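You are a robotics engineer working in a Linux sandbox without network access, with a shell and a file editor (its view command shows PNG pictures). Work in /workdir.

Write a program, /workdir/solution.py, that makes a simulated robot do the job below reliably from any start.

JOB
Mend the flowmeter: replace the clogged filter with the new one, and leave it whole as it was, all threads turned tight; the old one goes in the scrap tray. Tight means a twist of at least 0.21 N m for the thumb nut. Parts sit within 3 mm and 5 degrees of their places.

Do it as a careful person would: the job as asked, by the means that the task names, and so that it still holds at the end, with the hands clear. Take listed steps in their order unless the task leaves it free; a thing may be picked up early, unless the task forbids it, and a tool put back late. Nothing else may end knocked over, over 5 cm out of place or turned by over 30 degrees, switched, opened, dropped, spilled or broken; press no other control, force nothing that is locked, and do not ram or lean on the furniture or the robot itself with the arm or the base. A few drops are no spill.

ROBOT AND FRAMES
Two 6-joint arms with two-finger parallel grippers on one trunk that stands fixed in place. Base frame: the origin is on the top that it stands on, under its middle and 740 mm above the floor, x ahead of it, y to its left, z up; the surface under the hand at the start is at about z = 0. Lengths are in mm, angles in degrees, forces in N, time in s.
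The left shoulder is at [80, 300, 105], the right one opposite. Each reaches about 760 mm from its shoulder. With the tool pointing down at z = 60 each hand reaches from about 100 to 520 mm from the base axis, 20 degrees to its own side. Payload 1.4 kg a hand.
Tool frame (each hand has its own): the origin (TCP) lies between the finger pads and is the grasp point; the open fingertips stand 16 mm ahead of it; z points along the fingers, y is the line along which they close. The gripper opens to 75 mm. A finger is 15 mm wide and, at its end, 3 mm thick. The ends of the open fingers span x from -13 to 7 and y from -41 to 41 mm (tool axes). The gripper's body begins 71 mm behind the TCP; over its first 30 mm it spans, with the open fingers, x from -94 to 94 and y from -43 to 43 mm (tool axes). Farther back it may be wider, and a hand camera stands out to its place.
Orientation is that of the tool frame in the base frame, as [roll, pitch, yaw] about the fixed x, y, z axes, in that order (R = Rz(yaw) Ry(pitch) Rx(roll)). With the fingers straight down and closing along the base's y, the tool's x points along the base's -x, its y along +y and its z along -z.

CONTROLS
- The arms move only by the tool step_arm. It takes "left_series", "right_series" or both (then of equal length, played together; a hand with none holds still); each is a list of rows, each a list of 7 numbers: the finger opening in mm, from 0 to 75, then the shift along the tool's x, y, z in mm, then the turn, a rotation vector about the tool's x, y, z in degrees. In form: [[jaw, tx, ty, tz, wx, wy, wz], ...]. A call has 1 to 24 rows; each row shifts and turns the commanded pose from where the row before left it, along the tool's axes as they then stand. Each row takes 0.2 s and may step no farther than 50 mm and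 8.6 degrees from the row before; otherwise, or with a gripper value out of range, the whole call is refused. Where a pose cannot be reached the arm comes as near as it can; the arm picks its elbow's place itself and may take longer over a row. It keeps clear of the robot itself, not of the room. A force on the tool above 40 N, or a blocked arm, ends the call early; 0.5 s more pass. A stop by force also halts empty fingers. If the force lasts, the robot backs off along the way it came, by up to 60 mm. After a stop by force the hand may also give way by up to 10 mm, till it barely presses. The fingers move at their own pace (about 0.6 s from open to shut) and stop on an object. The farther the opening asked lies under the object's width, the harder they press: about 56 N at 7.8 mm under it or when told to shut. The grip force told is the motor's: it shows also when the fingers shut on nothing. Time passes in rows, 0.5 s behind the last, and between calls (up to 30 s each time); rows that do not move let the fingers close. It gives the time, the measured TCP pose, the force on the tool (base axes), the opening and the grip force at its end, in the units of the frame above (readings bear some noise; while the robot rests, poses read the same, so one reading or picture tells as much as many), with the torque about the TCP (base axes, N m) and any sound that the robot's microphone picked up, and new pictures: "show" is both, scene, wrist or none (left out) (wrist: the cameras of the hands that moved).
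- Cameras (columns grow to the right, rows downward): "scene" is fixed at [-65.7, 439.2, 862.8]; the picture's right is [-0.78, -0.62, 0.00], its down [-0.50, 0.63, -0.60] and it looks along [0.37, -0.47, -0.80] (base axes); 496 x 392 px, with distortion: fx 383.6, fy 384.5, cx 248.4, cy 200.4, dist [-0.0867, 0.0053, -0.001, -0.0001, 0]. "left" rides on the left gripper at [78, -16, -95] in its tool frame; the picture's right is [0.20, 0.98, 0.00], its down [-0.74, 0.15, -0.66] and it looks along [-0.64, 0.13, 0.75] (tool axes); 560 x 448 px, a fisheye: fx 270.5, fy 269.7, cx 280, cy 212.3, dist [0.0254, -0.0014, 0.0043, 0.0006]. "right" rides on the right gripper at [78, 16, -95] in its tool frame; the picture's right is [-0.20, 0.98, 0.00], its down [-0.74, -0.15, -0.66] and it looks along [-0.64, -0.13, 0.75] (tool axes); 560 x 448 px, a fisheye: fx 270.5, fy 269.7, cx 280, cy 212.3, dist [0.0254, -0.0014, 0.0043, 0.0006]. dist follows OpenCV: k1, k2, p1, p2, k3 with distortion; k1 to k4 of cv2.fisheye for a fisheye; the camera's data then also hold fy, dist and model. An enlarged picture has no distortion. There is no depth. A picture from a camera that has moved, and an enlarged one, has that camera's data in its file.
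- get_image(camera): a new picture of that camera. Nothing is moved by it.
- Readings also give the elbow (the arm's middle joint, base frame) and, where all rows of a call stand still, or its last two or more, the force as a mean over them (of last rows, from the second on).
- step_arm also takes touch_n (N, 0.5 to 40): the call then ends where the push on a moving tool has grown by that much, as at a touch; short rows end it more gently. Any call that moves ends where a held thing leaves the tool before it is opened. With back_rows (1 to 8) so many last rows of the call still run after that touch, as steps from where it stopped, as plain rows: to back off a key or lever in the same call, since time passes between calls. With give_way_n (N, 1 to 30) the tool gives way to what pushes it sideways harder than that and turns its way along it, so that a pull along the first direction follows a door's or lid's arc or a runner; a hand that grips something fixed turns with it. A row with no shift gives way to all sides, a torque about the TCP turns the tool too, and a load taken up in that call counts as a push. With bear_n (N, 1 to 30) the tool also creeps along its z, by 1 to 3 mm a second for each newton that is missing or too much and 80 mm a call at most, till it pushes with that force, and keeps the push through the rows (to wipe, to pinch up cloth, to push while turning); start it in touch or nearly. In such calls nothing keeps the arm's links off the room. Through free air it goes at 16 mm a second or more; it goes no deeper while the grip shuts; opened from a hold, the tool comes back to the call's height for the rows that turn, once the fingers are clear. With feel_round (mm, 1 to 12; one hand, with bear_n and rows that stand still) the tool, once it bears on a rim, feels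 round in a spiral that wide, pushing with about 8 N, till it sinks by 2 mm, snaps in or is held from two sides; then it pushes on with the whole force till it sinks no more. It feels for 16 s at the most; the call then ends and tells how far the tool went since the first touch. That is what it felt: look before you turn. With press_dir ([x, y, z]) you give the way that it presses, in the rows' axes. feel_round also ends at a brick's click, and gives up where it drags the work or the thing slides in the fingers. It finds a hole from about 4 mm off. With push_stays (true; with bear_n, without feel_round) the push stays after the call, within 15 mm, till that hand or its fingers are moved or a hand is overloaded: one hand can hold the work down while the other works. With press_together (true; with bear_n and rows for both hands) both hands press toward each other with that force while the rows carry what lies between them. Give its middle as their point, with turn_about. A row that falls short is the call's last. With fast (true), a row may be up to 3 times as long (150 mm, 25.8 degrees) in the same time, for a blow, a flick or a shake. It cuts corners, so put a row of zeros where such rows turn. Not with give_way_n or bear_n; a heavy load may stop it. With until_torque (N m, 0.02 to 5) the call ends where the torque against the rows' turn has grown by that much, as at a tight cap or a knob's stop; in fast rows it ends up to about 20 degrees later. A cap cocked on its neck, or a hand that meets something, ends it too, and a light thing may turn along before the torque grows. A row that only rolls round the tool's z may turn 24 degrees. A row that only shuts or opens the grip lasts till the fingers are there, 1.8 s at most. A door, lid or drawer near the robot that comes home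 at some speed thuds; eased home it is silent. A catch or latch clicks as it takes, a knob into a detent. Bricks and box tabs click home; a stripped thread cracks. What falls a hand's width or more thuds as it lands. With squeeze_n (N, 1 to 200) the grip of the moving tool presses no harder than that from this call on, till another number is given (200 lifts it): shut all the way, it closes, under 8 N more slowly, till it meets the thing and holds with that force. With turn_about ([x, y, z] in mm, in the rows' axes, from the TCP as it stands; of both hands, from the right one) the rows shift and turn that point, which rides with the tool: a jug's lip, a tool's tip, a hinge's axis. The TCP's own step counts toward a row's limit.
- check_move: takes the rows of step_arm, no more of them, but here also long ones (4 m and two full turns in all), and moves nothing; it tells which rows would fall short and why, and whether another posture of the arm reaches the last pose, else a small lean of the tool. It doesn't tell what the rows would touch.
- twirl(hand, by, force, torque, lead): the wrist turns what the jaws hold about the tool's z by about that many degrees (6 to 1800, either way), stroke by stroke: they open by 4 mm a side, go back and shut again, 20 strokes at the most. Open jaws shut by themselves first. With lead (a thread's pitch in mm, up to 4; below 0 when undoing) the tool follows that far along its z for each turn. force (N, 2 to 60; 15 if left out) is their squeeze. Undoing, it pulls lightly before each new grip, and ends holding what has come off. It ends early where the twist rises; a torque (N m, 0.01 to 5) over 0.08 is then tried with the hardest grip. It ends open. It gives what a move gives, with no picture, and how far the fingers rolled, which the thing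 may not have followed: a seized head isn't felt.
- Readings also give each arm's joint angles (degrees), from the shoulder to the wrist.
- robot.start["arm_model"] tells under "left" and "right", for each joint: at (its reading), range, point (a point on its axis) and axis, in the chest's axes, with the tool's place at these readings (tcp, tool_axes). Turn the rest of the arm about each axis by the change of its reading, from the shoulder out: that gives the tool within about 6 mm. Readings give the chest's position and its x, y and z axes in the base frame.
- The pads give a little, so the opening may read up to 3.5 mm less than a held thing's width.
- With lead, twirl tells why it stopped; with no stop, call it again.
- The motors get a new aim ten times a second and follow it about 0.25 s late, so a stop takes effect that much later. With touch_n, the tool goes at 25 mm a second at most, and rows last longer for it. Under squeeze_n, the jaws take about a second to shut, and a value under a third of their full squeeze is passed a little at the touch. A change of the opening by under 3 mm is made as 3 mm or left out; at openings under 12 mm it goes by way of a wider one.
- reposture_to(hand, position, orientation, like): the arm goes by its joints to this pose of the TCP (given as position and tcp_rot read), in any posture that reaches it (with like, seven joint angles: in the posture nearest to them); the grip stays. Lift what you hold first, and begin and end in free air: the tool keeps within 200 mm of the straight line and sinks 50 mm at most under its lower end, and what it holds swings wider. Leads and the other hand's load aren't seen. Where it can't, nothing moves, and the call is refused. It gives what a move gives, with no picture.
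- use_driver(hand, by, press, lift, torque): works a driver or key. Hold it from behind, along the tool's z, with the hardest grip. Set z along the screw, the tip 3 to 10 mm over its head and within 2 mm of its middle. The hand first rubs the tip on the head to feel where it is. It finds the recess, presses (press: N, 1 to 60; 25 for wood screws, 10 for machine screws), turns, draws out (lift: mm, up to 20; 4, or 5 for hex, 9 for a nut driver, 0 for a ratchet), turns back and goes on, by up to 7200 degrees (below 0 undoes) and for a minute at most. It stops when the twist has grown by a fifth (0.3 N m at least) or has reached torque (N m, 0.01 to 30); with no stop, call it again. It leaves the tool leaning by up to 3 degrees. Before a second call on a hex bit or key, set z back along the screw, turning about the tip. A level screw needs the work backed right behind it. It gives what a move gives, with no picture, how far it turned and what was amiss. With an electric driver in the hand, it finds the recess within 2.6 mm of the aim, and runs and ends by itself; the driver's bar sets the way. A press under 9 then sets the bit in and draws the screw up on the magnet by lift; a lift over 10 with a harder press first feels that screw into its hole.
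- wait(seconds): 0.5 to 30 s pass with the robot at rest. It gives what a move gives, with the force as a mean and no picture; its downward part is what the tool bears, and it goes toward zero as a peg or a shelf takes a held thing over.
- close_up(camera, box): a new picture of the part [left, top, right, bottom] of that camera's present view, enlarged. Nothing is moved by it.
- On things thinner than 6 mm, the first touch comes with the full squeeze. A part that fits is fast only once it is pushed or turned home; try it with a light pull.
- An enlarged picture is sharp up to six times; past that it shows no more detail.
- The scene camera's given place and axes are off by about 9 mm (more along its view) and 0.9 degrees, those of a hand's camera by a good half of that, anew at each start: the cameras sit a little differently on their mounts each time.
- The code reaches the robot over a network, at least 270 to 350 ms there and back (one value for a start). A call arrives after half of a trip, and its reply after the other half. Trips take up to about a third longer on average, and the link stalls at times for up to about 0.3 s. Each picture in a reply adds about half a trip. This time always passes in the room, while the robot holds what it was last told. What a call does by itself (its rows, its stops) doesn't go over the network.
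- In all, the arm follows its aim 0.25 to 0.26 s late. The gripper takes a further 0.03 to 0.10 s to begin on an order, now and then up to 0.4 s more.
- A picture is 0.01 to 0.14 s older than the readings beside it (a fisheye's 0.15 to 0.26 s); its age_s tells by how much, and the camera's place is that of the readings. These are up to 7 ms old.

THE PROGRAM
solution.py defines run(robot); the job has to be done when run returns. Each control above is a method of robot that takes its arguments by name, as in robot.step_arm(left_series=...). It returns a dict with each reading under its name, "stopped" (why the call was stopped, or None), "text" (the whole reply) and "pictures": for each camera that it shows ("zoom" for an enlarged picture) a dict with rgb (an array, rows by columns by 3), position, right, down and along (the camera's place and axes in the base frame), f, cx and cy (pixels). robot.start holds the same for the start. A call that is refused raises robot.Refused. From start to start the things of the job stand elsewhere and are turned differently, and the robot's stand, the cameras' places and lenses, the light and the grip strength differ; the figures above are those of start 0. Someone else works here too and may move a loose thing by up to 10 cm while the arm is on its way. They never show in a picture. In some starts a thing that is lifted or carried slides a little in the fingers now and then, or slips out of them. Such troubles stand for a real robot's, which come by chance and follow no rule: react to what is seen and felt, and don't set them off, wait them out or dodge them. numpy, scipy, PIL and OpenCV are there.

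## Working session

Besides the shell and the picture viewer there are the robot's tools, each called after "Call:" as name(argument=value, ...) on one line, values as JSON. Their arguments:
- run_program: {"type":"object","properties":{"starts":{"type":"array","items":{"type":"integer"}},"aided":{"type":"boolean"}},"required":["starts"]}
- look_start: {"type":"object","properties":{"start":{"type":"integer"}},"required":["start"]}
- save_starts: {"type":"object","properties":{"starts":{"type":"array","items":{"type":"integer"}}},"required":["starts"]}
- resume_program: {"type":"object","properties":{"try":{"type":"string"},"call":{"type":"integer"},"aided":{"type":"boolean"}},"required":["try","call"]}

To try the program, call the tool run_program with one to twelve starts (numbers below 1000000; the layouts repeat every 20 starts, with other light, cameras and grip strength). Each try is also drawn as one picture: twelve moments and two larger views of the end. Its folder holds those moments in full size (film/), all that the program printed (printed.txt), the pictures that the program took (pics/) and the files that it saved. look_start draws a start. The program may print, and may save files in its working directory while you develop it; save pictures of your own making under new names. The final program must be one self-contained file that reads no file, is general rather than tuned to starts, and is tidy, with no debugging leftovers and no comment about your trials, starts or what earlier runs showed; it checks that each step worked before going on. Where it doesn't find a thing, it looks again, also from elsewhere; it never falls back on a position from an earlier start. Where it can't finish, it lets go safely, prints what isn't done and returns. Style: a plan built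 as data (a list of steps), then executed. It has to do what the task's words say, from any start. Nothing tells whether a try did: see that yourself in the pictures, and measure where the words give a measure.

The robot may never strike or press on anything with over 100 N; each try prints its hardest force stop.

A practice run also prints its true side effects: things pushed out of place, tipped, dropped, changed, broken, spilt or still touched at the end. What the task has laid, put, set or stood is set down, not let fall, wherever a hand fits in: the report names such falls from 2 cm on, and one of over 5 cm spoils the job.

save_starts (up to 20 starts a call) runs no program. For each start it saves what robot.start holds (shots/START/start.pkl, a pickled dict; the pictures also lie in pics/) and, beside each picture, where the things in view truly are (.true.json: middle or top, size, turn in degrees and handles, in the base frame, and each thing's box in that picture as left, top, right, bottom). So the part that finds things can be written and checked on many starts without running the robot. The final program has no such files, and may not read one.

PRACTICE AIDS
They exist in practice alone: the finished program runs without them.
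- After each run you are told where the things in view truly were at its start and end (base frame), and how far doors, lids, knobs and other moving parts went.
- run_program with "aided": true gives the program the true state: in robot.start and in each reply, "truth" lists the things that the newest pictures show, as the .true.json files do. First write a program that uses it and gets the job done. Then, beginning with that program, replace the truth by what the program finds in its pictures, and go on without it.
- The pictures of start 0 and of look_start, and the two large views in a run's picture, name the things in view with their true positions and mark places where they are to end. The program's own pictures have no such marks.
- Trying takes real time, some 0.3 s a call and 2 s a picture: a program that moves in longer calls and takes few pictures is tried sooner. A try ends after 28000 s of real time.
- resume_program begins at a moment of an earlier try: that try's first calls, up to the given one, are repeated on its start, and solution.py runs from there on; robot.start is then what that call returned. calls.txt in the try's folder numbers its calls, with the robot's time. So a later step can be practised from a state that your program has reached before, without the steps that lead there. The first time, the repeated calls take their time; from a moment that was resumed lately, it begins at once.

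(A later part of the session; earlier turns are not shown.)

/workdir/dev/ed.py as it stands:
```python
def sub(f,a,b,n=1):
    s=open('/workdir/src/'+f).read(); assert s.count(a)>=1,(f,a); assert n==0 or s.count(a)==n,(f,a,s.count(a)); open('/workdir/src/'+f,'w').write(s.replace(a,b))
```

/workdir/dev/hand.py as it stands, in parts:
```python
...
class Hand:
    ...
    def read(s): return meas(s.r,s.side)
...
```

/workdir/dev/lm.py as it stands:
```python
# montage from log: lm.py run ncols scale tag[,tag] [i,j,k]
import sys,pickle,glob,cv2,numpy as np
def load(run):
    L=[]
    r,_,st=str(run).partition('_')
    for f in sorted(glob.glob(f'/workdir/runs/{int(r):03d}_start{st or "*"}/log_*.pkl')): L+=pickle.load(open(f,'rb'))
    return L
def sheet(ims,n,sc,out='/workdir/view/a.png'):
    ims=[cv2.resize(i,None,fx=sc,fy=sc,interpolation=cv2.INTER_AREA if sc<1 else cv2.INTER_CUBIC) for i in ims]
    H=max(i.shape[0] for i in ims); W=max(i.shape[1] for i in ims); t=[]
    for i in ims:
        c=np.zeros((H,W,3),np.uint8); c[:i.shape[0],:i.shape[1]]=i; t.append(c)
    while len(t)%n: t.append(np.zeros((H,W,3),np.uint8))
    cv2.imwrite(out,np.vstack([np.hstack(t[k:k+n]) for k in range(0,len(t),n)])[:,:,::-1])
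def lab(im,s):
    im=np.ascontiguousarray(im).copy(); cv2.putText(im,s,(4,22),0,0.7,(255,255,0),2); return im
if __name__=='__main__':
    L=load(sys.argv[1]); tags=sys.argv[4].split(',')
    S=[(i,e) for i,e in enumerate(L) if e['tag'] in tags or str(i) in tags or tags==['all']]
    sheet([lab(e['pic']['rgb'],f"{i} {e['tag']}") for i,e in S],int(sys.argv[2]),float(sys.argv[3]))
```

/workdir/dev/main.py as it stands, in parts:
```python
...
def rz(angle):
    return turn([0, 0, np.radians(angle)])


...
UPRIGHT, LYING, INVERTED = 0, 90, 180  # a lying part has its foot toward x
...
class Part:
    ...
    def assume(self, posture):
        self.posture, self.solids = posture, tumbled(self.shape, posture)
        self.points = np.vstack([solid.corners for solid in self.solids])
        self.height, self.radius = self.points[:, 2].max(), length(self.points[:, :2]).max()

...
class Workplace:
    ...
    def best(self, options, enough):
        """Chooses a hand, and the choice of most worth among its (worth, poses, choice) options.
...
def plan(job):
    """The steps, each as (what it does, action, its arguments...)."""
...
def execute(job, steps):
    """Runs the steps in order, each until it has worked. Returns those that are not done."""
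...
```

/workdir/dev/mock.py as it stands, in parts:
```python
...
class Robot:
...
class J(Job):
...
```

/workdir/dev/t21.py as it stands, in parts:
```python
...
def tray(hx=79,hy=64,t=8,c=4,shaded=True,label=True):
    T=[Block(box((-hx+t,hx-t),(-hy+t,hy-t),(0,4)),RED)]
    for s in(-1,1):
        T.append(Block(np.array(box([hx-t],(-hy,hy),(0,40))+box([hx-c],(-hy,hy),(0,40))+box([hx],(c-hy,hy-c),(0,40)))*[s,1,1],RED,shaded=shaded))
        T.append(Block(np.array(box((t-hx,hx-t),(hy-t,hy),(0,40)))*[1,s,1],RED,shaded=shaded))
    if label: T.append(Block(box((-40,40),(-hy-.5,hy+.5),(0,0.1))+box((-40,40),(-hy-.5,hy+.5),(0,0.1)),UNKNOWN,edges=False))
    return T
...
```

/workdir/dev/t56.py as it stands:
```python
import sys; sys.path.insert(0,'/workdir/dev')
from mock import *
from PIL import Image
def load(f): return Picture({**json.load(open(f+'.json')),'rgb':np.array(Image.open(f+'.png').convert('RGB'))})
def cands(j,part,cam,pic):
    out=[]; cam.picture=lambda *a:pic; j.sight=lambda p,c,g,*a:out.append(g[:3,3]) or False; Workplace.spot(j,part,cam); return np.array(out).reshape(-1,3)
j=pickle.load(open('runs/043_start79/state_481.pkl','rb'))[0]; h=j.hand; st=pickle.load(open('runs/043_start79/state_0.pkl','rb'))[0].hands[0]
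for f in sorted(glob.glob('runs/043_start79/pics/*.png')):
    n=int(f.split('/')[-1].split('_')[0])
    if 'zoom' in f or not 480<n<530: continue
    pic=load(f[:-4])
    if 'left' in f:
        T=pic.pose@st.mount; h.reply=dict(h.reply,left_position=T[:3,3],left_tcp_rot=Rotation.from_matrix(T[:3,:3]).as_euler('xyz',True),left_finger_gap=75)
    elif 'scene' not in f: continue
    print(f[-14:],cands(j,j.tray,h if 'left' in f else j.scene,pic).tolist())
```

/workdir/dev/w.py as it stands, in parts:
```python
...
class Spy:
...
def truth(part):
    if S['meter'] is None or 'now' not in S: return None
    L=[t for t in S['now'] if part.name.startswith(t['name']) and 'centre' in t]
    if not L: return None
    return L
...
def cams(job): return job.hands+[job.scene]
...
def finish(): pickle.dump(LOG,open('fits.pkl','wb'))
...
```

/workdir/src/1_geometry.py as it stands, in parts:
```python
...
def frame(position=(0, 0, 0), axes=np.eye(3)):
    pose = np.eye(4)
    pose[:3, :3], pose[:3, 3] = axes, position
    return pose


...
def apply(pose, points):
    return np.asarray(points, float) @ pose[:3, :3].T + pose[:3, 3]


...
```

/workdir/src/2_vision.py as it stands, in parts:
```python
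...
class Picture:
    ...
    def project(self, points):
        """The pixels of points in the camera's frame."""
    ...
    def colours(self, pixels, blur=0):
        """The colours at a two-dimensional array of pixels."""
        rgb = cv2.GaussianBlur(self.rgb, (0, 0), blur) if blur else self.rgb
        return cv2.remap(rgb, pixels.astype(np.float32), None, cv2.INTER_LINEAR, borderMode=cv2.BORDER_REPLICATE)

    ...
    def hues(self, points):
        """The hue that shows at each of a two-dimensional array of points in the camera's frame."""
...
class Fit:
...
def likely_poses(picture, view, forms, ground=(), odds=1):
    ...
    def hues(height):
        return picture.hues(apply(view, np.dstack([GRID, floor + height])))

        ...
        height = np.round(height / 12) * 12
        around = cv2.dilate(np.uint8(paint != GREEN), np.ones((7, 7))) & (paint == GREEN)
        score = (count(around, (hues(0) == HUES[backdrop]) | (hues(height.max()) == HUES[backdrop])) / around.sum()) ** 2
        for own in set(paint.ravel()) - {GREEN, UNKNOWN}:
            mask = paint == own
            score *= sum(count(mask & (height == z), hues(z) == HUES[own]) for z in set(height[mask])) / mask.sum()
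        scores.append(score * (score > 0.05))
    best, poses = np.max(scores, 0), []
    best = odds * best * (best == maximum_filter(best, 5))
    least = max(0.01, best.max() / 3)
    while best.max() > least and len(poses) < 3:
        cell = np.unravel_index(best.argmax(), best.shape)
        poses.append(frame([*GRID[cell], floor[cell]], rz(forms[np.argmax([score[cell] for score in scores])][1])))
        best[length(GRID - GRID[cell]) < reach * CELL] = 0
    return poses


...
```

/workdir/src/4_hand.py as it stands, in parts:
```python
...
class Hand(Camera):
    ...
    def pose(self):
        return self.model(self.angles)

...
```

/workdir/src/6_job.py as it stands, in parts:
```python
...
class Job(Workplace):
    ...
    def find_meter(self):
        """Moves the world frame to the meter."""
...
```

```bash
cd /workdir && cat > dev/t57.py <<'E'
exec(open('/workdir/dev/t56.py').read().split('for f in')[0])
from lm import sheet,lab
ims=[]
def show(pic,view,tag,c,truth):
    H=pic.hues(apply(view,TABLE+[0,0,36])); im=PAINTS[H].astype(np.uint8); raw=pic.colours(pic.project(apply(view,TABLE+[0,0,36]))).astype(np.uint8)
    for i in (im,raw):
        for p in c: cv2.circle(i,(int((p[1]+650)/5),int((p[0]+650)/5)),2,(255,255,0),-1)
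        cv2.circle(i,(int((truth[1]+650)/5),int((truth[0]+650)/5)),2,(0,255,255),-1)
    ims.append(lab(cv2.resize(np.hstack([raw[60:200,20:160],im[60:200,20:160]]),None,fx=2.2,fy=2.2,interpolation=0),tag))
for n in ('487_scene','491_left','495_left','497_left','499_left','507_left'):
    pic=load('runs/043_start79/pics/'+n); cam=j.scene; j.tray.odds=None
    if 'left' in n:
        cam=h; T=pic.pose@st.mount; h.reply=dict(h.reply,left_position=T[:3,3],left_tcp_rot=Rotation.from_matrix(T[:3,:3]).as_euler('xyz',True),left_finger_gap=75)
    show(pic,cam.view,n,cands(j,j.tray,cam,pic),(-47,-219))
for n in (2,10,12):
    rb=Robot(n); k=rb.job=J(rb); k.rb=rb; k.find_meter(); pic=k.scene.lens
    show(pic,k.scene.view,str(n),cands(k,k.tray,k.scene,pic),k.truth[k.tray][:2,3])
sheet(ims,3,1)
E
python3 dev/t57.py
```

```text
(no output)
```

View /workdir/view/a.png

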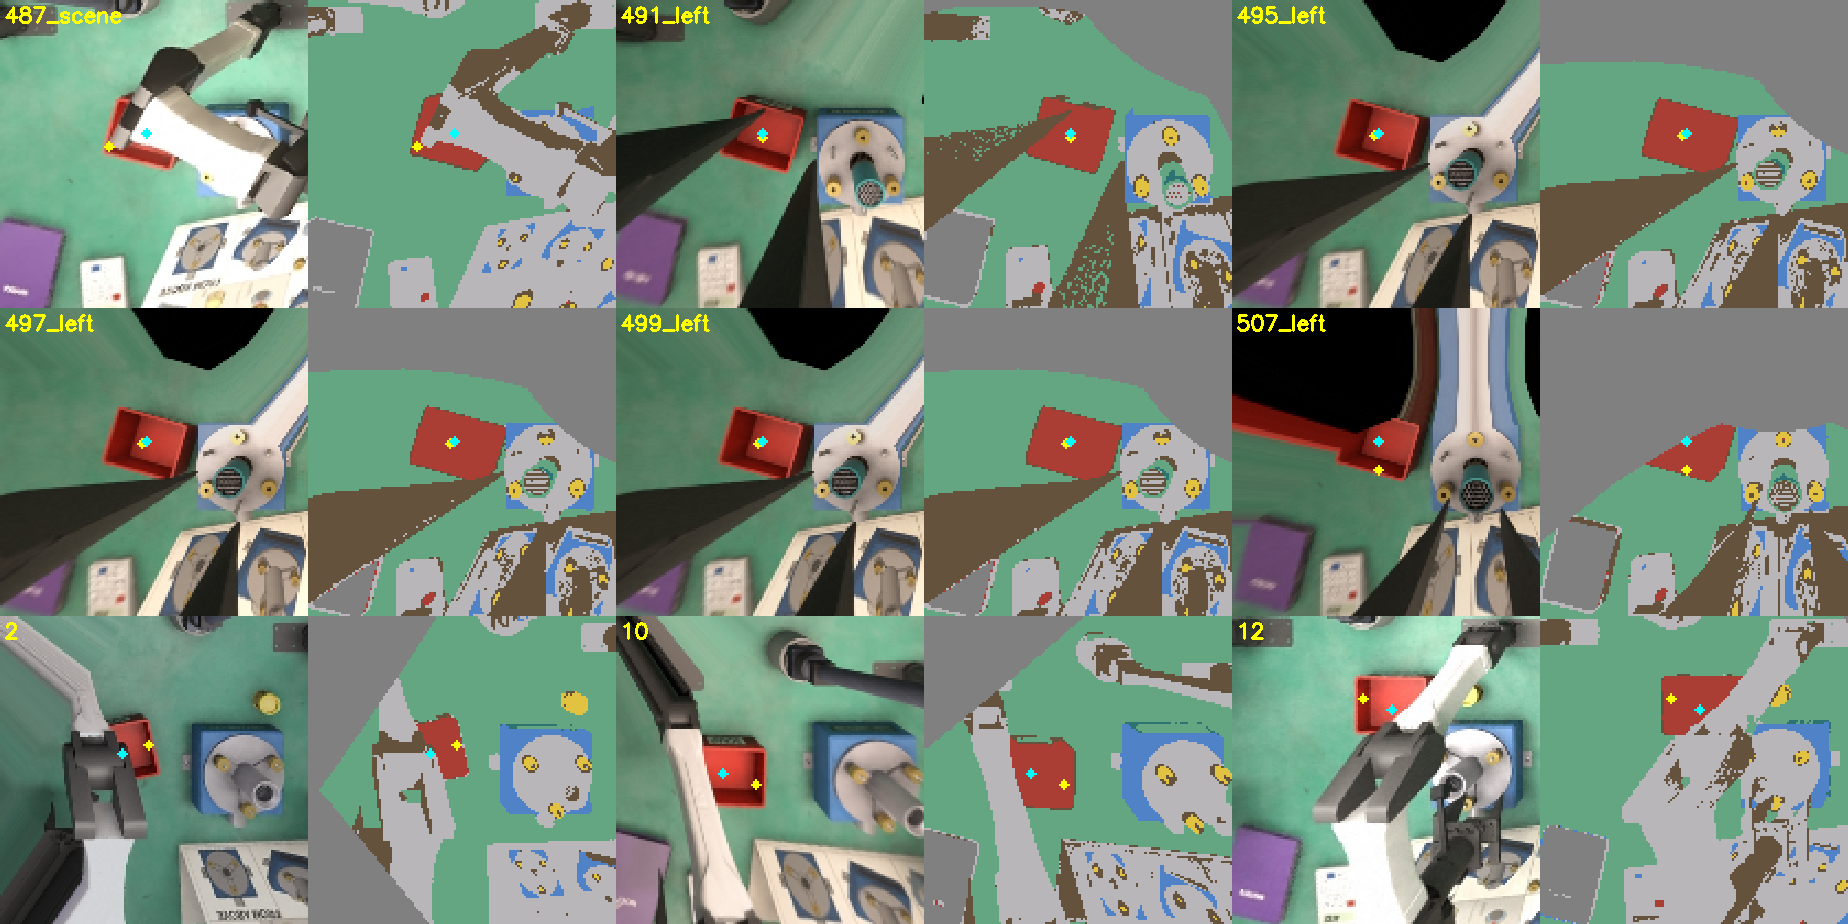

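```bash
cd /workdir/dev && python3 - <<'E'
from ed import sub
sub('2_vision.py','maximum_filter(best, 5)','maximum_filter(best, reach)')
E
cd .. && python3 dev/build.py && python3 dev/t53.py && python3 dev/t56.py && sed -n 70,120p dev/mock.py && cat dev/t51.py | head -40
```

```text
0:0/1,0/1,0/1 1:-/2,0/1,0/1 2:0/1,-/1,0/1 3:0/1,0/1,0/1 4:0/1,-/1,0/1 5:0/2,0/1,0/1 6:0/1,0/1,-/0 7:0/3,0/1,0/1 8:0/1,0/1,0/1 9:0/2,-/2,0/1 10:0/2,-/1,0/1 11:0/1,-/1,0/1 12:0/2,-/1,0/1 13:0/1,-/1,0/1 14:0/1,0/1,0/1 15:0/2,0/1,0/1 16:0/1,-/1,0/1 17:0/1,0/1,0/1 18:0/1,-/1,0/1 19:0/3,0/1,0/1 t0.6
(array([[ -45., -240.,    4.],
       [  75.,  -80.,   50.],
       [ 315., -220.,    0.]]), 0.46066713333129883)
(array([[ -65., -240.,    4.]]), 0.4301023483276367)
(array([[ -65., -240.,    4.],
       [ 415., -165.,    0.],
       [ 415., -115.,    0.]]), 0.4223315715789795)
/487_scene.png [[-20.0, -305.0, 0.0]]
s/491_left.png [[-40.0, -220.0, 0.0]]
s/495_left.png [[-45.0, -230.0, 0.0]]
s/497_left.png [[-45.0, -230.0, 0.0]]
s/499_left.png []
s/501_left.png []
s/507_left.png [[15.0, -220.0, 0.0]]
    def spot(s,part,camera):
        if camera is s.scene or s.seen(part,camera)>14: part.pose=s.truth[part].copy(); return True
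    def press_down(s,pose,h,near): s.hand.slide(pose); return 0
    def let_go(s,part): s.truth[part]=part.pose.copy(); Job.let_go(s,part)
    def spin(s,nut,st,turns,sq): Job.spin(s,nut,st,.1,sq); nut.pose[2,3]=70 if sq>40 else 62; s.rb.note('stroke',abs(st[1]-st[2]))
    def free_spot(s,p,*a): r=Job.free_spot(s,p,*a); s.log.append('%s@%s'%(p.name[-6:],r[:2,3]+s.rb.meter[:2])); return r
    def take(s,p,*a): r=Job.take(s,p,*a); s.log.append(s.hand.side[0].upper()); return r
Hand.calibrate_mount=lambda h:True
def shove(j,p,rng):
    for _ in range(50):
        P=frame([*polar(rng.uniform(50,100),rng.uniform(0,360)),0])@j.truth[p]@frame(axes=rz(rng.uniform(-20,20))); P[2,3]=0
        S=[x.moved(j.truth[q]) for q in j.truth if q is not p for x in q.solids]+list(j.rb.tall.values())
        pts=apply(P,p.points); pts=np.vstack([pts,(pts+P[:3,3])/2])
        if min(x.distance(pts).min() for x in S)>12 and P[0,3]+j.rb.meter[0]>60: j.truth[p]=P; j.log.append('%s->%s'%(p.name[-6:],P[:2,3]+j.rb.meter[:2])); return
def one(n,seed):
    rb=Robot(n); j=rb.job=J(rb); j.rb=rb; j.log=[]; rng=np.random.default_rng(seed*100+n); t0=time.time()
    for h in j.hands: h.errors[:]=0
    Camera.picture=lambda c,*a:FakePic(j)
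    for i,st in enumerate(plan(j)):
        rb.step=i
        if seed:
            p={10:j.tray,11:j.new_filter,12:j.straightener,13:j.nozzle,15:j.nuts[1]}.get(i)
            if p: shove(j,p,rng)
        if execute(j,[st]): print('NOT DONE',st[0]); break
    print(n,'t%d rt%d'%(rb.t,time.time()-t0),' '.join(j.log),{k:v for k,v in rb.worst.items() if v[0]<{'limit':1,'self':3,'stroke':70}.get(k,25)},flush=True)
if __name__=='__main__':
    for n in eval(sys.argv[1]): one(n,int(sys.argv[2]))
# Monte Carlo of planning after drops: python3 dev/t51.py layouts per_stage seed
import sys; sys.path.insert(0,'/workdir/dev')
from mock import *
import copy,io,contextlib
CUR=[None]; Camera.picture=lambda c,*a:FakePic(CUR[0])
def snaps(n):
    f=f'/tmp/snap{n}.pkl'
    if os.path.exists(f): return pickle.load(open(f,'rb'))
    rb=Robot(n); j=rb.job=J(rb); j.rb=rb; j.log=[]; CUR[0]=j; out={}; rb.start=dict(pictures=rb.start['pictures'],**{k:v for k,v in rb.start.items() if k!='pictures'})
    for h in j.hands: h.errors[:]=0
    for i,st in enumerate(plan(j)):
        rb.step=i; out[i]=pickle.dumps(j); assert not execute(j,[st])
    pickle.dump(out,open(f,'wb')); return out
def part_of(j,i): return {5:j.nuts[0],6:j.nuts[1],7:j.nuts[2],8:j.nozzle,9:j.straightener,10:j.old_filter,11:j.new_filter,12:j.straightener,13:j.nozzle,14:j.nuts[0],15:j.nuts[1],16:j.nuts[2]}[i]
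def case(sn,i,rng):
    j=pickle.loads(sn[i]); k=pickle.loads(sn[i+1]); CUR[0]=j; p=part_of(j,i); a,b=j.truth[p][:2,3],k.truth[part_of(k,i)][:2,3]
    for q in j.parts:
        for nm,sh in (('nut',NUT),):
            if nm in q.name: q.shape=sh
    nut='nut' in p.name; j.log=[]; j.rb.worst={}; j.rb.t=0
    if p is j.nozzle: post=0
    else: post=rng.choice([0,90,180],p=[.5,.15,.35] if nut else [.65,.2,.15])
    p.assume(post); S=[x.moved(j.truth[q]) for q in j.truth if q is not p for x in q.solids]+list(j.rb.tall.values())
    while 1:
        xy=a+(b-a)*rng.uniform()+rng.normal(0,45 if nut else 30,2); z=from_above([x for q in (j.body,j.tray) for x in [y.moved(j.truth[q]) for y in q.solids]],xy[None])[0][0]
        P=frame([*xy,round(z)],rz(rng.normal(0,15) if p.period else rng.uniform(0,360))); pts=apply(P,np.vstack([p.points,p.points*[.6,.6,1]])); pts[:,2]=np.maximum(pts[:,2],z+1.5)
        if round(z) in (0,4,50,56) and min(x.distance(pts).min() for x in S)>0.3: break
    p.pose=P.copy(); j.truth[p]=P; p.fixed=False; p.unsure=p.fallen=True
    return j,p,post,P
if __name__=='__main__':
  for n in eval(sys.argv[1]):
    sn=snaps(n)
    for i in range(5,17):
        for r in range(int(sys.argv[2])):
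            j,p,post,P=case(sn,i,np.random.default_rng([n,i,r,int(sys.argv[3])])); t0=time.time(); o=io.StringIO(); M.ATTEMPTS=2
            with contextlib.redirect_stdout(o): bad=execute(j,[plan(j)[i]])
            print('BAD' if bad else 'ok ',n,i,r,p.name[-8:],'P%d'%post,P[:3,3],'yaw%d'%bearing(P[:,0]),'rt%d'%(time.time()-t0),' '.join(j.log),set(o.getvalue().split('\n'))-{''} or '',{k:v for k,v in j.rb.worst.items() if v[0]<{'limit':0,'self':-8,'stroke':30}.get(k,10)} or '',flush=True)
```

```bash
cd /workdir/dev && python3 - <<'E'
from ed import sub
sub('2_vision.py','''    least = max(0.01, best.max() / 3)
''','''    least = best.max() / 3
''')
E
cd .. && python3 dev/build.py && python3 dev/t56.py && nproc && (for r in 'range(0,5)' 'range(5,10)' 'range(10,15)' 'range(15,20)'; do python3 dev/mock.py "$r" 1 > /tmp/mock_$(echo $r | tr -dc 0-9).txt 2>&1 & done; wait); cat /tmp/mock_05.txt /tmp/mock_510.txt /tmp/mock_1015.txt /tmp/mock_1520.txt | cut -c1-260
```

```text
/487_scene.png [[-20.0, -305.0, 0.0]]
s/491_left.png [[-40.0, -220.0, 0.0]]
s/495_left.png [[-45.0, -230.0, 0.0]]
s/497_left.png [[-45.0, -230.0, 0.0]]
s/499_left.png [[-45.0, -230.0, 0.0]]
s/501_left.png [[-45.0, -230.0, 0.0]]
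s/507_left.png [[15.0, -220.0, 0.0]]
2
Still running in the background as job /tmp/bash_jobs.1000/c50227a810a0 (pid 11995).
```

```bash
tail -n +9 /tmp/bash_jobs.1000/c50227a810a0/stdout | cut -c1-250; cat /tmp/bash_jobs.1000/c50227a810a0/stderr | tail
```

```text
0 t726 rt129 L L L nozzle@[310. 280.] L htener@[ 175. -115.] L p tray->[ 262. -341.] R filter->[210. 188.] R htener->[ 251. -163.] R nozzle->[369. 273.] L L  nut 2->[171.  10.] L L {}
1 t671 rt134 L L L nozzle@[360. 480.] L htener@[200. 470.] L p tray->[222.  80.] L filter->[231. 638.] L htener->[139. 540.] L nozzle->[432. 494.] L L  nut 2->[231. 300.] L L {}
2 t727 rt125 L L L nozzle@[155.  50.] L htener@[360. 305.] L p tray->[ 271. -205.] R filter->[125. 154.] R htener->[448. 258.] L nozzle->[143. -29.] L L  nut 2->[214.  61.] L L {}
3 t671 rt120 L L L nozzle@[155.  50.] L htener@[280. 355.] L p tray->[ 314. -183.] L filter->[451. 302.] L htener->[279. 411.] L nozzle->[185.   7.] L L  nut 2->[200. 144.] L L {}
4 t703 rt121 L L L nozzle@[155.  50.] L htener@[260. -80.] L p tray->[ 309. -303.] R filter->[314. 326.] L htener->[186. -35.] L nozzle->[195. -28.] L L  nut 2->[208.  67.] L L {}
5 t737 rt148 L L L nozzle@[215. 460.] L htener@[140. 540.] L p tray->[ 250. -104.] L filter->[229. 356.] L htener->[ 80. 518.] L nozzle->[209. 520.] L L  nut 2->[119. 171.] R L {}
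6 t703 rt119 L L L nozzle@[155.  50.] L htener@[360. 305.] L p tray->[ 397. -174.] R filter->[281. 332.] L htener->[325. 265.] L nozzle->[143.  -1.] L L  nut 2->[237. 131.] L L {}
7 t750 rt128 L L R nozzle@[155. -50.] R htener@[360. 205.] R p tray->[ 240. -281.] R filter->[244. 238.] L htener->[372. 295.] L nozzle->[136.  47.] L L  nut 2->[197. -15.] L R {'stroke': (45, 5, 'spin')}
8 t716 rt118 L L L nozzle@[155.  50.] L htener@[305. 255.] L p tray->[ 287. -316.] R filter->[406. 283.] L htener->[363. 209.] L nozzle->[122.  99.] L L  nut 2->[199.  31.] L L {}
9 t722 rt122 L L R nozzle@[155. -50.] R htener@[360. 205.] R p tray->[ 389. -289.] R filter->[161.  86.] R htener->[302. 204.] R nozzle->[177.  30.] R L  nut 2->[201. -25.] L R {'stroke': (45, 5, 'spin')}
10 t719 rt132 L L L nozzle@[260. 495.] L htener@[175. 565.] L p tray->[ 169. -168.] L filter->[248. 313.] L htener->[104. 554.] L nozzle->[225. 455.] L L  nut 2->[116. 181.] R L {'self': (-6, 15, 'inspect')}
11 t647 rt131 L  nut 2@[275. 455.] L L nozzle@[315. 575.] L htener@[335.  45.] L p tray->[199.  20.] L filter->[203. 440.] L htener->[423.  27.] L nozzle->[283. 626.] L L  nut 2->[228. 482.] L L {'stroke': (65, 6, 'spin')}
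12 t716 rt139 L L L nozzle@[325. 480.] L htener@[365.  45.] L p tray->[254.  14.] L filter->[196. 318.] filter@[ 330. -130.] L L htener->[447.  71.] L nozzle->[354. 550.] L L  nut 2->[218. 262.] L L {'self': (-17, 11, 'take/take')}
13 t764 rt128 L L R nozzle@[155. -50.] R htener@[360. 205.] R p tray->[ 429. -227.] R filter->[151. 187.] R htener->[396. 271.] L nozzle->[149.  11.] L L  nut 2->[205.  43.] L R {'stroke': (45, 5, 'spin')}
14 t758 rt122 L L L nozzle@[170.  50.] L htener@[260. 550.] L p tray->[384.  -2.] L filter->[203. 392.] L htener->[189. 544.] L nozzle->[217. -38.] L L  nut 2->[164. 308.]  nut 2@[210.  25.] R L L {}
15 t667 rt142 L L L nozzle@[310. 430.] L htener@[330.  -5.] L p tray->[ 134. -105.] L filter->[ 90. 122.] L htener->[386. -47.] L nozzle->[404. 435.] L L  nut 2->[180. 192.] L L {'self': (-2, 11, 'inspect'), 'pole': (13, 11, 'inspect')}
16 t801 rt137 L L L nozzle@[155.  50.] L htener@[145. -60.] L p tray->[ 402. -251.] R filter->[202. 307.] filter@[260. -80.] R R htener->[ 83. -79.] R nozzle->[124. 119.] R L  nut 2->[200. 118.] L L {'pole': (-18, 13, 'put')}
17 t726 rt121 L L L nozzle@[360. 330.] L htener@[180.   5.] L p tray->[ 398. -183.] R filter->[ 93. 118.] R htener->[114.  58.] R nozzle->[397. 296.] L L  nut 2->[230. 154.] L L {'pole': (4, 12, 'take/take')}
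18 t748 rt130 L L L nozzle@[145. -90.] L htener@[310. 355.] L p tray->[ 394. -242.] R filter->[175. 267.] R htener->[394. 397.] L nozzle->[  93. -165.] L L  nut 2->[153.  73.] L L {'pole': (16, 13, 'take/take')}
19 t682 rt114 L L L nozzle@[155. 100.] L htener@[380. 455.] L p tray->[302. -66.] L filter->[288. 446.] L htener->[445. 529.] L nozzle->[124.  56.] L L  nut 2->[197. 230.] L L {'self': (-3, 15, 'take/take'), 'leaf': (13, 12, 'take/take')}
```

```bash
cd /workdir && awk '$2>1668 && $2<1680' runs/043_start84/calls.txt | cut -c1-80; awk '$2>286 && $2<293' runs/043_start78/calls.txt | cut -c1-80; ls runs/043_start84/state* runs/043_start78/state*; grep -n "calibrate_mount\|move_robot" runs/043_start84/trace.txt
```

```text
847 1668.8 s wait
848 1669.1 s close_up
849 1672.9 s step_arm
850 1674.3 s wait
851 1674.6 s close_up
852 1678.4 s check_move
853 1679.4 s step_arm
139 287.0 s step_arm
140 288.5 s step_arm
141 289.6 s reposture_to
142 291.2 s step_arm
runs/043_start78/state_0.pkl
runs/043_start78/state_12.pkl
runs/043_start78/state_33.pkl
runs/043_start78/state_37.pkl
runs/043_start78/state_41.pkl
runs/043_start78/state_8.pkl
runs/043_start84/state_0.pkl
runs/043_start84/state_12.pkl
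runs/043_start84/state_195.pkl
runs/043_start84/state_32.pkl
runs/043_start84/state_36.pkl
runs/043_start84/state_584.pkl
runs/043_start84/state_654.pkl
runs/043_start84/state_718.pkl
runs/043_start84/state_768.pkl
runs/043_start84/state_8.pkl
runs/043_start84/state_84.pkl
9:  15.5  move_robot [364.5  94.    0. ] 0.1 [360. 100.   0.]
15:  22.8   calibrate_mount True #6 share 0.97 n 156
24:  51.3  move_robot [361.   98.8   0. ] 0.1 [360. 100.   0.]
69: 178.2    calibrate_mount True #197 share 0.80 n 139
```

```bash
cd /workdir
cat > solution.py <<'E'
import sys; sys.path.insert(0,'/workdir/dev')
from w import *
def run(robot):
    job,S['calls'],S['meter'],_=pickle.load(open('/workdir/runs/043_start84/state_768.pkl','rb')); rb=Spy(robot)
    for h in cams(job): h.robot=rb
    for h in job.hands: h.reply=robot.start; h.command=h.angles; h.lag=np.zeros(6); h.jaw=75
    job.hand=job.hands[1]; p=job.old_filter; p.pose=frame([-84.3,-202.6,0],rz(-105)); p.assume(LYING); p.fallen=True
    job.tray.pose=frame([-18,-318,0],rz(-62))
    try: print(execute(job,plan(job)[10:11]))
    finally: finish()
E
```

```text
(no output)
```

Call:
resume_program(try="043_start84", call=851, aided=true)

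```text
start 84: the program ran to its end; ended at 1953 s after 171 calls; force stops 0; side effects: none; picture: runs/044_start84/film.png
truly, at the start (base frame, mm): new filter middle [354.0, 286.0, 14.0], turned 35.0 degrees; flow straightener middle [360.0, 100.0, 91.0], turned -90.0 degrees; inlet nozzle middle [377.0, 100.0, 93.0], turned -90.0 degrees; thumb nut middle [428.0, 100.0, 70.0], turned -90.0 degrees; thumb nut middle [326.0, 159.0, 70.0], turned -90.0 degrees; thumb nut middle [326.0, 41.0, 70.0], turned -90.0 degrees; scrap top [342.0, -217.0, 4.0], turned -62.0 degrees; scrap tray middle [342.0, -217.0, 20.0], turned -62.0 degrees; notebook middle [640.0, -430.0, 7.0], turned -104.0 degrees; leaflet middle [628.0, 79.0, 133.0], turned -91.0 degrees; calculator middle [690.0, -240.0, 10.0], turned -84.0 degrees; carton middle [680.0, 570.0, 40.0], turned -85.0 degrees
truly, at the end (base frame, mm): new filter middle [354.0, 286.0, 14.0], turned 35.0 degrees; flow straightener middle [355.0, 405.0, 17.0], turned -47.0 degrees; inlet nozzle middle [168.0, 50.0, 37.0], turned -126.0 degrees; thumb nut middle [395.0, 159.0, 64.0], turned -98.0 degrees; thumb nut middle [293.0, 99.0, 64.0], turned 23.0 degrees; thumb nut middle [396.0, 42.0, 64.0], turned 112.0 degrees; clogged filter middle [345.0, -217.0, 28.0], turned 109.0 degrees; scrap top [342.0, -217.0, 4.0], turned -62.0 degrees; scrap tray middle [342.0, -217.0, 20.0], turned -62.0 degrees; calculator middle [690.0, -240.0, 10.0], turned -84.0 degrees; notebook middle [640.0, -430.0, 7.0], turned -104.0 degrees; leaflet middle [628.0, 79.0, 133.0], turned -91.0 degrees
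Trouble: neither hand can take the clogged filter to its goal
[]
```

```bash
cd /workdir && cat > solution.py <<'E'
import sys; sys.path.insert(0,'/workdir/dev')
from w import *
def run(robot):
    job,S['calls'],S['meter'],_=pickle.load(open('/workdir/runs/043_start78/state_41.pkl','rb')); rb=Spy(robot)
    for h in cams(job): h.robot=rb
    for h in job.hands: h.reply=robot.start; h.command=h.angles; h.lag=np.zeros(6); h.jaw=75
    job.hand=job.hands[0]; p=job.nuts[0]; p.pose=frame([36,56,56]); p.fallen=p.unsure=True; p.fixed=False
    try: print(execute(job,plan(job)[5:6]))
    finally: finish()
E
```

```text
(no output)
```

Call:
resume_program(try="043_start78", call=142, aided=true)

```text
start 78: the program ran to its end; ended at 779 s after 283 calls; force stops 0; side effects: none; picture: runs/045_start78/film.png
truly, at the start (base frame, mm): new filter middle [235.0, 279.0, 14.0], turned -5.0 degrees; flow straightener middle [310.0, 100.0, 91.0], turned -90.0 degrees; inlet nozzle middle [327.0, 100.0, 93.0], turned -90.0 degrees; thumb nut middle [378.0, 100.0, 70.0], turned -90.0 degrees; thumb nut middle [276.0, 159.0, 70.0], turned -90.0 degrees; thumb nut middle [276.0, 41.0, 70.0], turned -90.0 degrees; scrap top [305.0, -205.0, 4.0], turned -95.0 degrees; scrap tray middle [305.0, -205.0, 20.0], turned -95.0 degrees; leaflet middle [560.0, 126.0, 133.0], turned -76.0 degrees; notebook middle [590.0, -430.0, 7.0], turned -104.0 degrees; calculator middle [640.0, -240.0, 10.0], turned -84.0 degrees; carton middle [630.0, 570.0, 40.0], turned -85.0 degrees
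truly, at the end (base frame, mm): new filter middle [178.0, -64.0, 14.0], turned -140.0 degrees; flow straightener middle [310.0, 100.0, 91.0], turned -90.0 degrees; inlet nozzle middle [327.0, 100.0, 93.0], turned -90.0 degrees; thumb nut middle [345.0, 158.0, 64.0], turned -105.0 degrees; thumb nut middle [276.0, 159.0, 70.0], turned -90.0 degrees; thumb nut middle [276.0, 41.0, 70.0], turned -90.0 degrees; scrap top [305.0, -205.0, 4.0], turned -95.0 degrees; leaflet middle [560.0, 126.0, 133.0], turned -76.0 degrees; scrap tray middle [305.0, -205.0, 20.0], turned -95.0 degrees
Trouble: neither hand can take the thumb nut 1 to its goal
Trouble: the thumb nut 1 slipped from the fingers
[]
```

```bash
cd /workdir && cat dev/build.py && awk 'length>120{c++} END{print c" lines >120"}' dev/main.py && awk 'length>120{print NR": "length": "$0}' dev/main.py | cut -c1-175; python3 -m pyflakes dev/main.py 2>&1 | head; python3 -m pycodestyle --max-line-length=130 dev/main.py 2>&1 | head
```

```text
import glob
open('/workdir/dev/main.py','w').write(''.join(open(f).read() for f in sorted(glob.glob('/workdir/src/[0-9]*.py'))).rstrip()+'\n')
19 lines >120
407: 122:         rays, centre = self.picture.rays(np.array([middle, middle + shifts[best]])), apply(self.pose, self.points.mean(0))
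489: 122:     return np.maximum(eye + depth * rays[:, 2], 0).reshape(places.shape[:-1]), (paint % SHADED).reshape(places.shape[:-1])
493: 122:     """The poses, best first, at which one of some (solids, yaw) forms would show its colours amid those of the ground."""
508: 121:         score = (count(around, (hues(0) == HUES[backdrop]) | (hues(height.max()) == HUES[backdrop])) / around.sum()) ** 2
604: 128:                 for dx, dy, z in ((0, 5, 40), (5, 0, 40), (9, 0, 40), (7, 7, 0), (10, 7, 0))], RED).moved(frame(axes=rz(angle)))
773: 122:         return min(*(np.minimum(angles, true + 2) - JOINT_LOW), *(JOINT_HIGH - np.maximum(angles, true - 2)), *(gaps / 3))
779: 124:         """The pose, leaned and turned about the fingertips and at worst shifted, no more than the arm needs to reach it."""
848: 121:             count = int(6 * max(length(pieces[:, :3]).max() / step, np.degrees(length(pieces[:, 3:]).max()) / swing)) + 1
941: 121:         trust = np.linalg.inv(np.linalg.inv(found.information / 4 + spread(100, 30)) + np.linalg.inv(spread(0.15, 0.05)))
1084: 126:         return length(toward) > 260 or self.hand.allows([frame([*slack * unit(toward), -slack / 3]) @ pose for pose in poses])
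1149: 126:         pose, twins = inverse(camera.view) @ found.pose, (other for other in self.standing(part) if other.shape is part.shape)
1163: 121:         picture = hand.picture(apply(hand.pose @ hand.hold, [0, 0, part.height / 2]), part.radius + part.height / 2 + 10)
1237: 126:         for guess in likely_poses(picture, camera.view, forms, [solid for other in ground for solid in other.placed()], odds):
1246: 126:         if not self.inspect(part) and not any(self.spot(part, camera) and self.inspect(part) for camera in self.viewpoints()):
1263: 122:         """The place of least cost that is seen to be bare for `need` mm round it, and as much along a lane through it."""
1547: 121:                         yield worth, [reach_pose(low, heading, tilt) for heading in headings], (tilt, *headings[[0, -1]])
1560: 125:         return [reach_pose(tips, heading, tilt) for heading in np.linspace(start, end, int(abs(end - start) / step) + 2)[1:]]
1580: 129:             stopped = hand.play([(shut, here), *forth, (shut, there), (opened, there), *back], 0.2, fast=True, squeeze_n=squeeze)
1659: 125:             part.pose[2, 3] = part.seat[2] if part.over_seat else from_above(self.solids(part), part.pose[None, :2, 3])[0][0]
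python3.13: No module named pyflakes
python3.13: No module named pycodestyle
```

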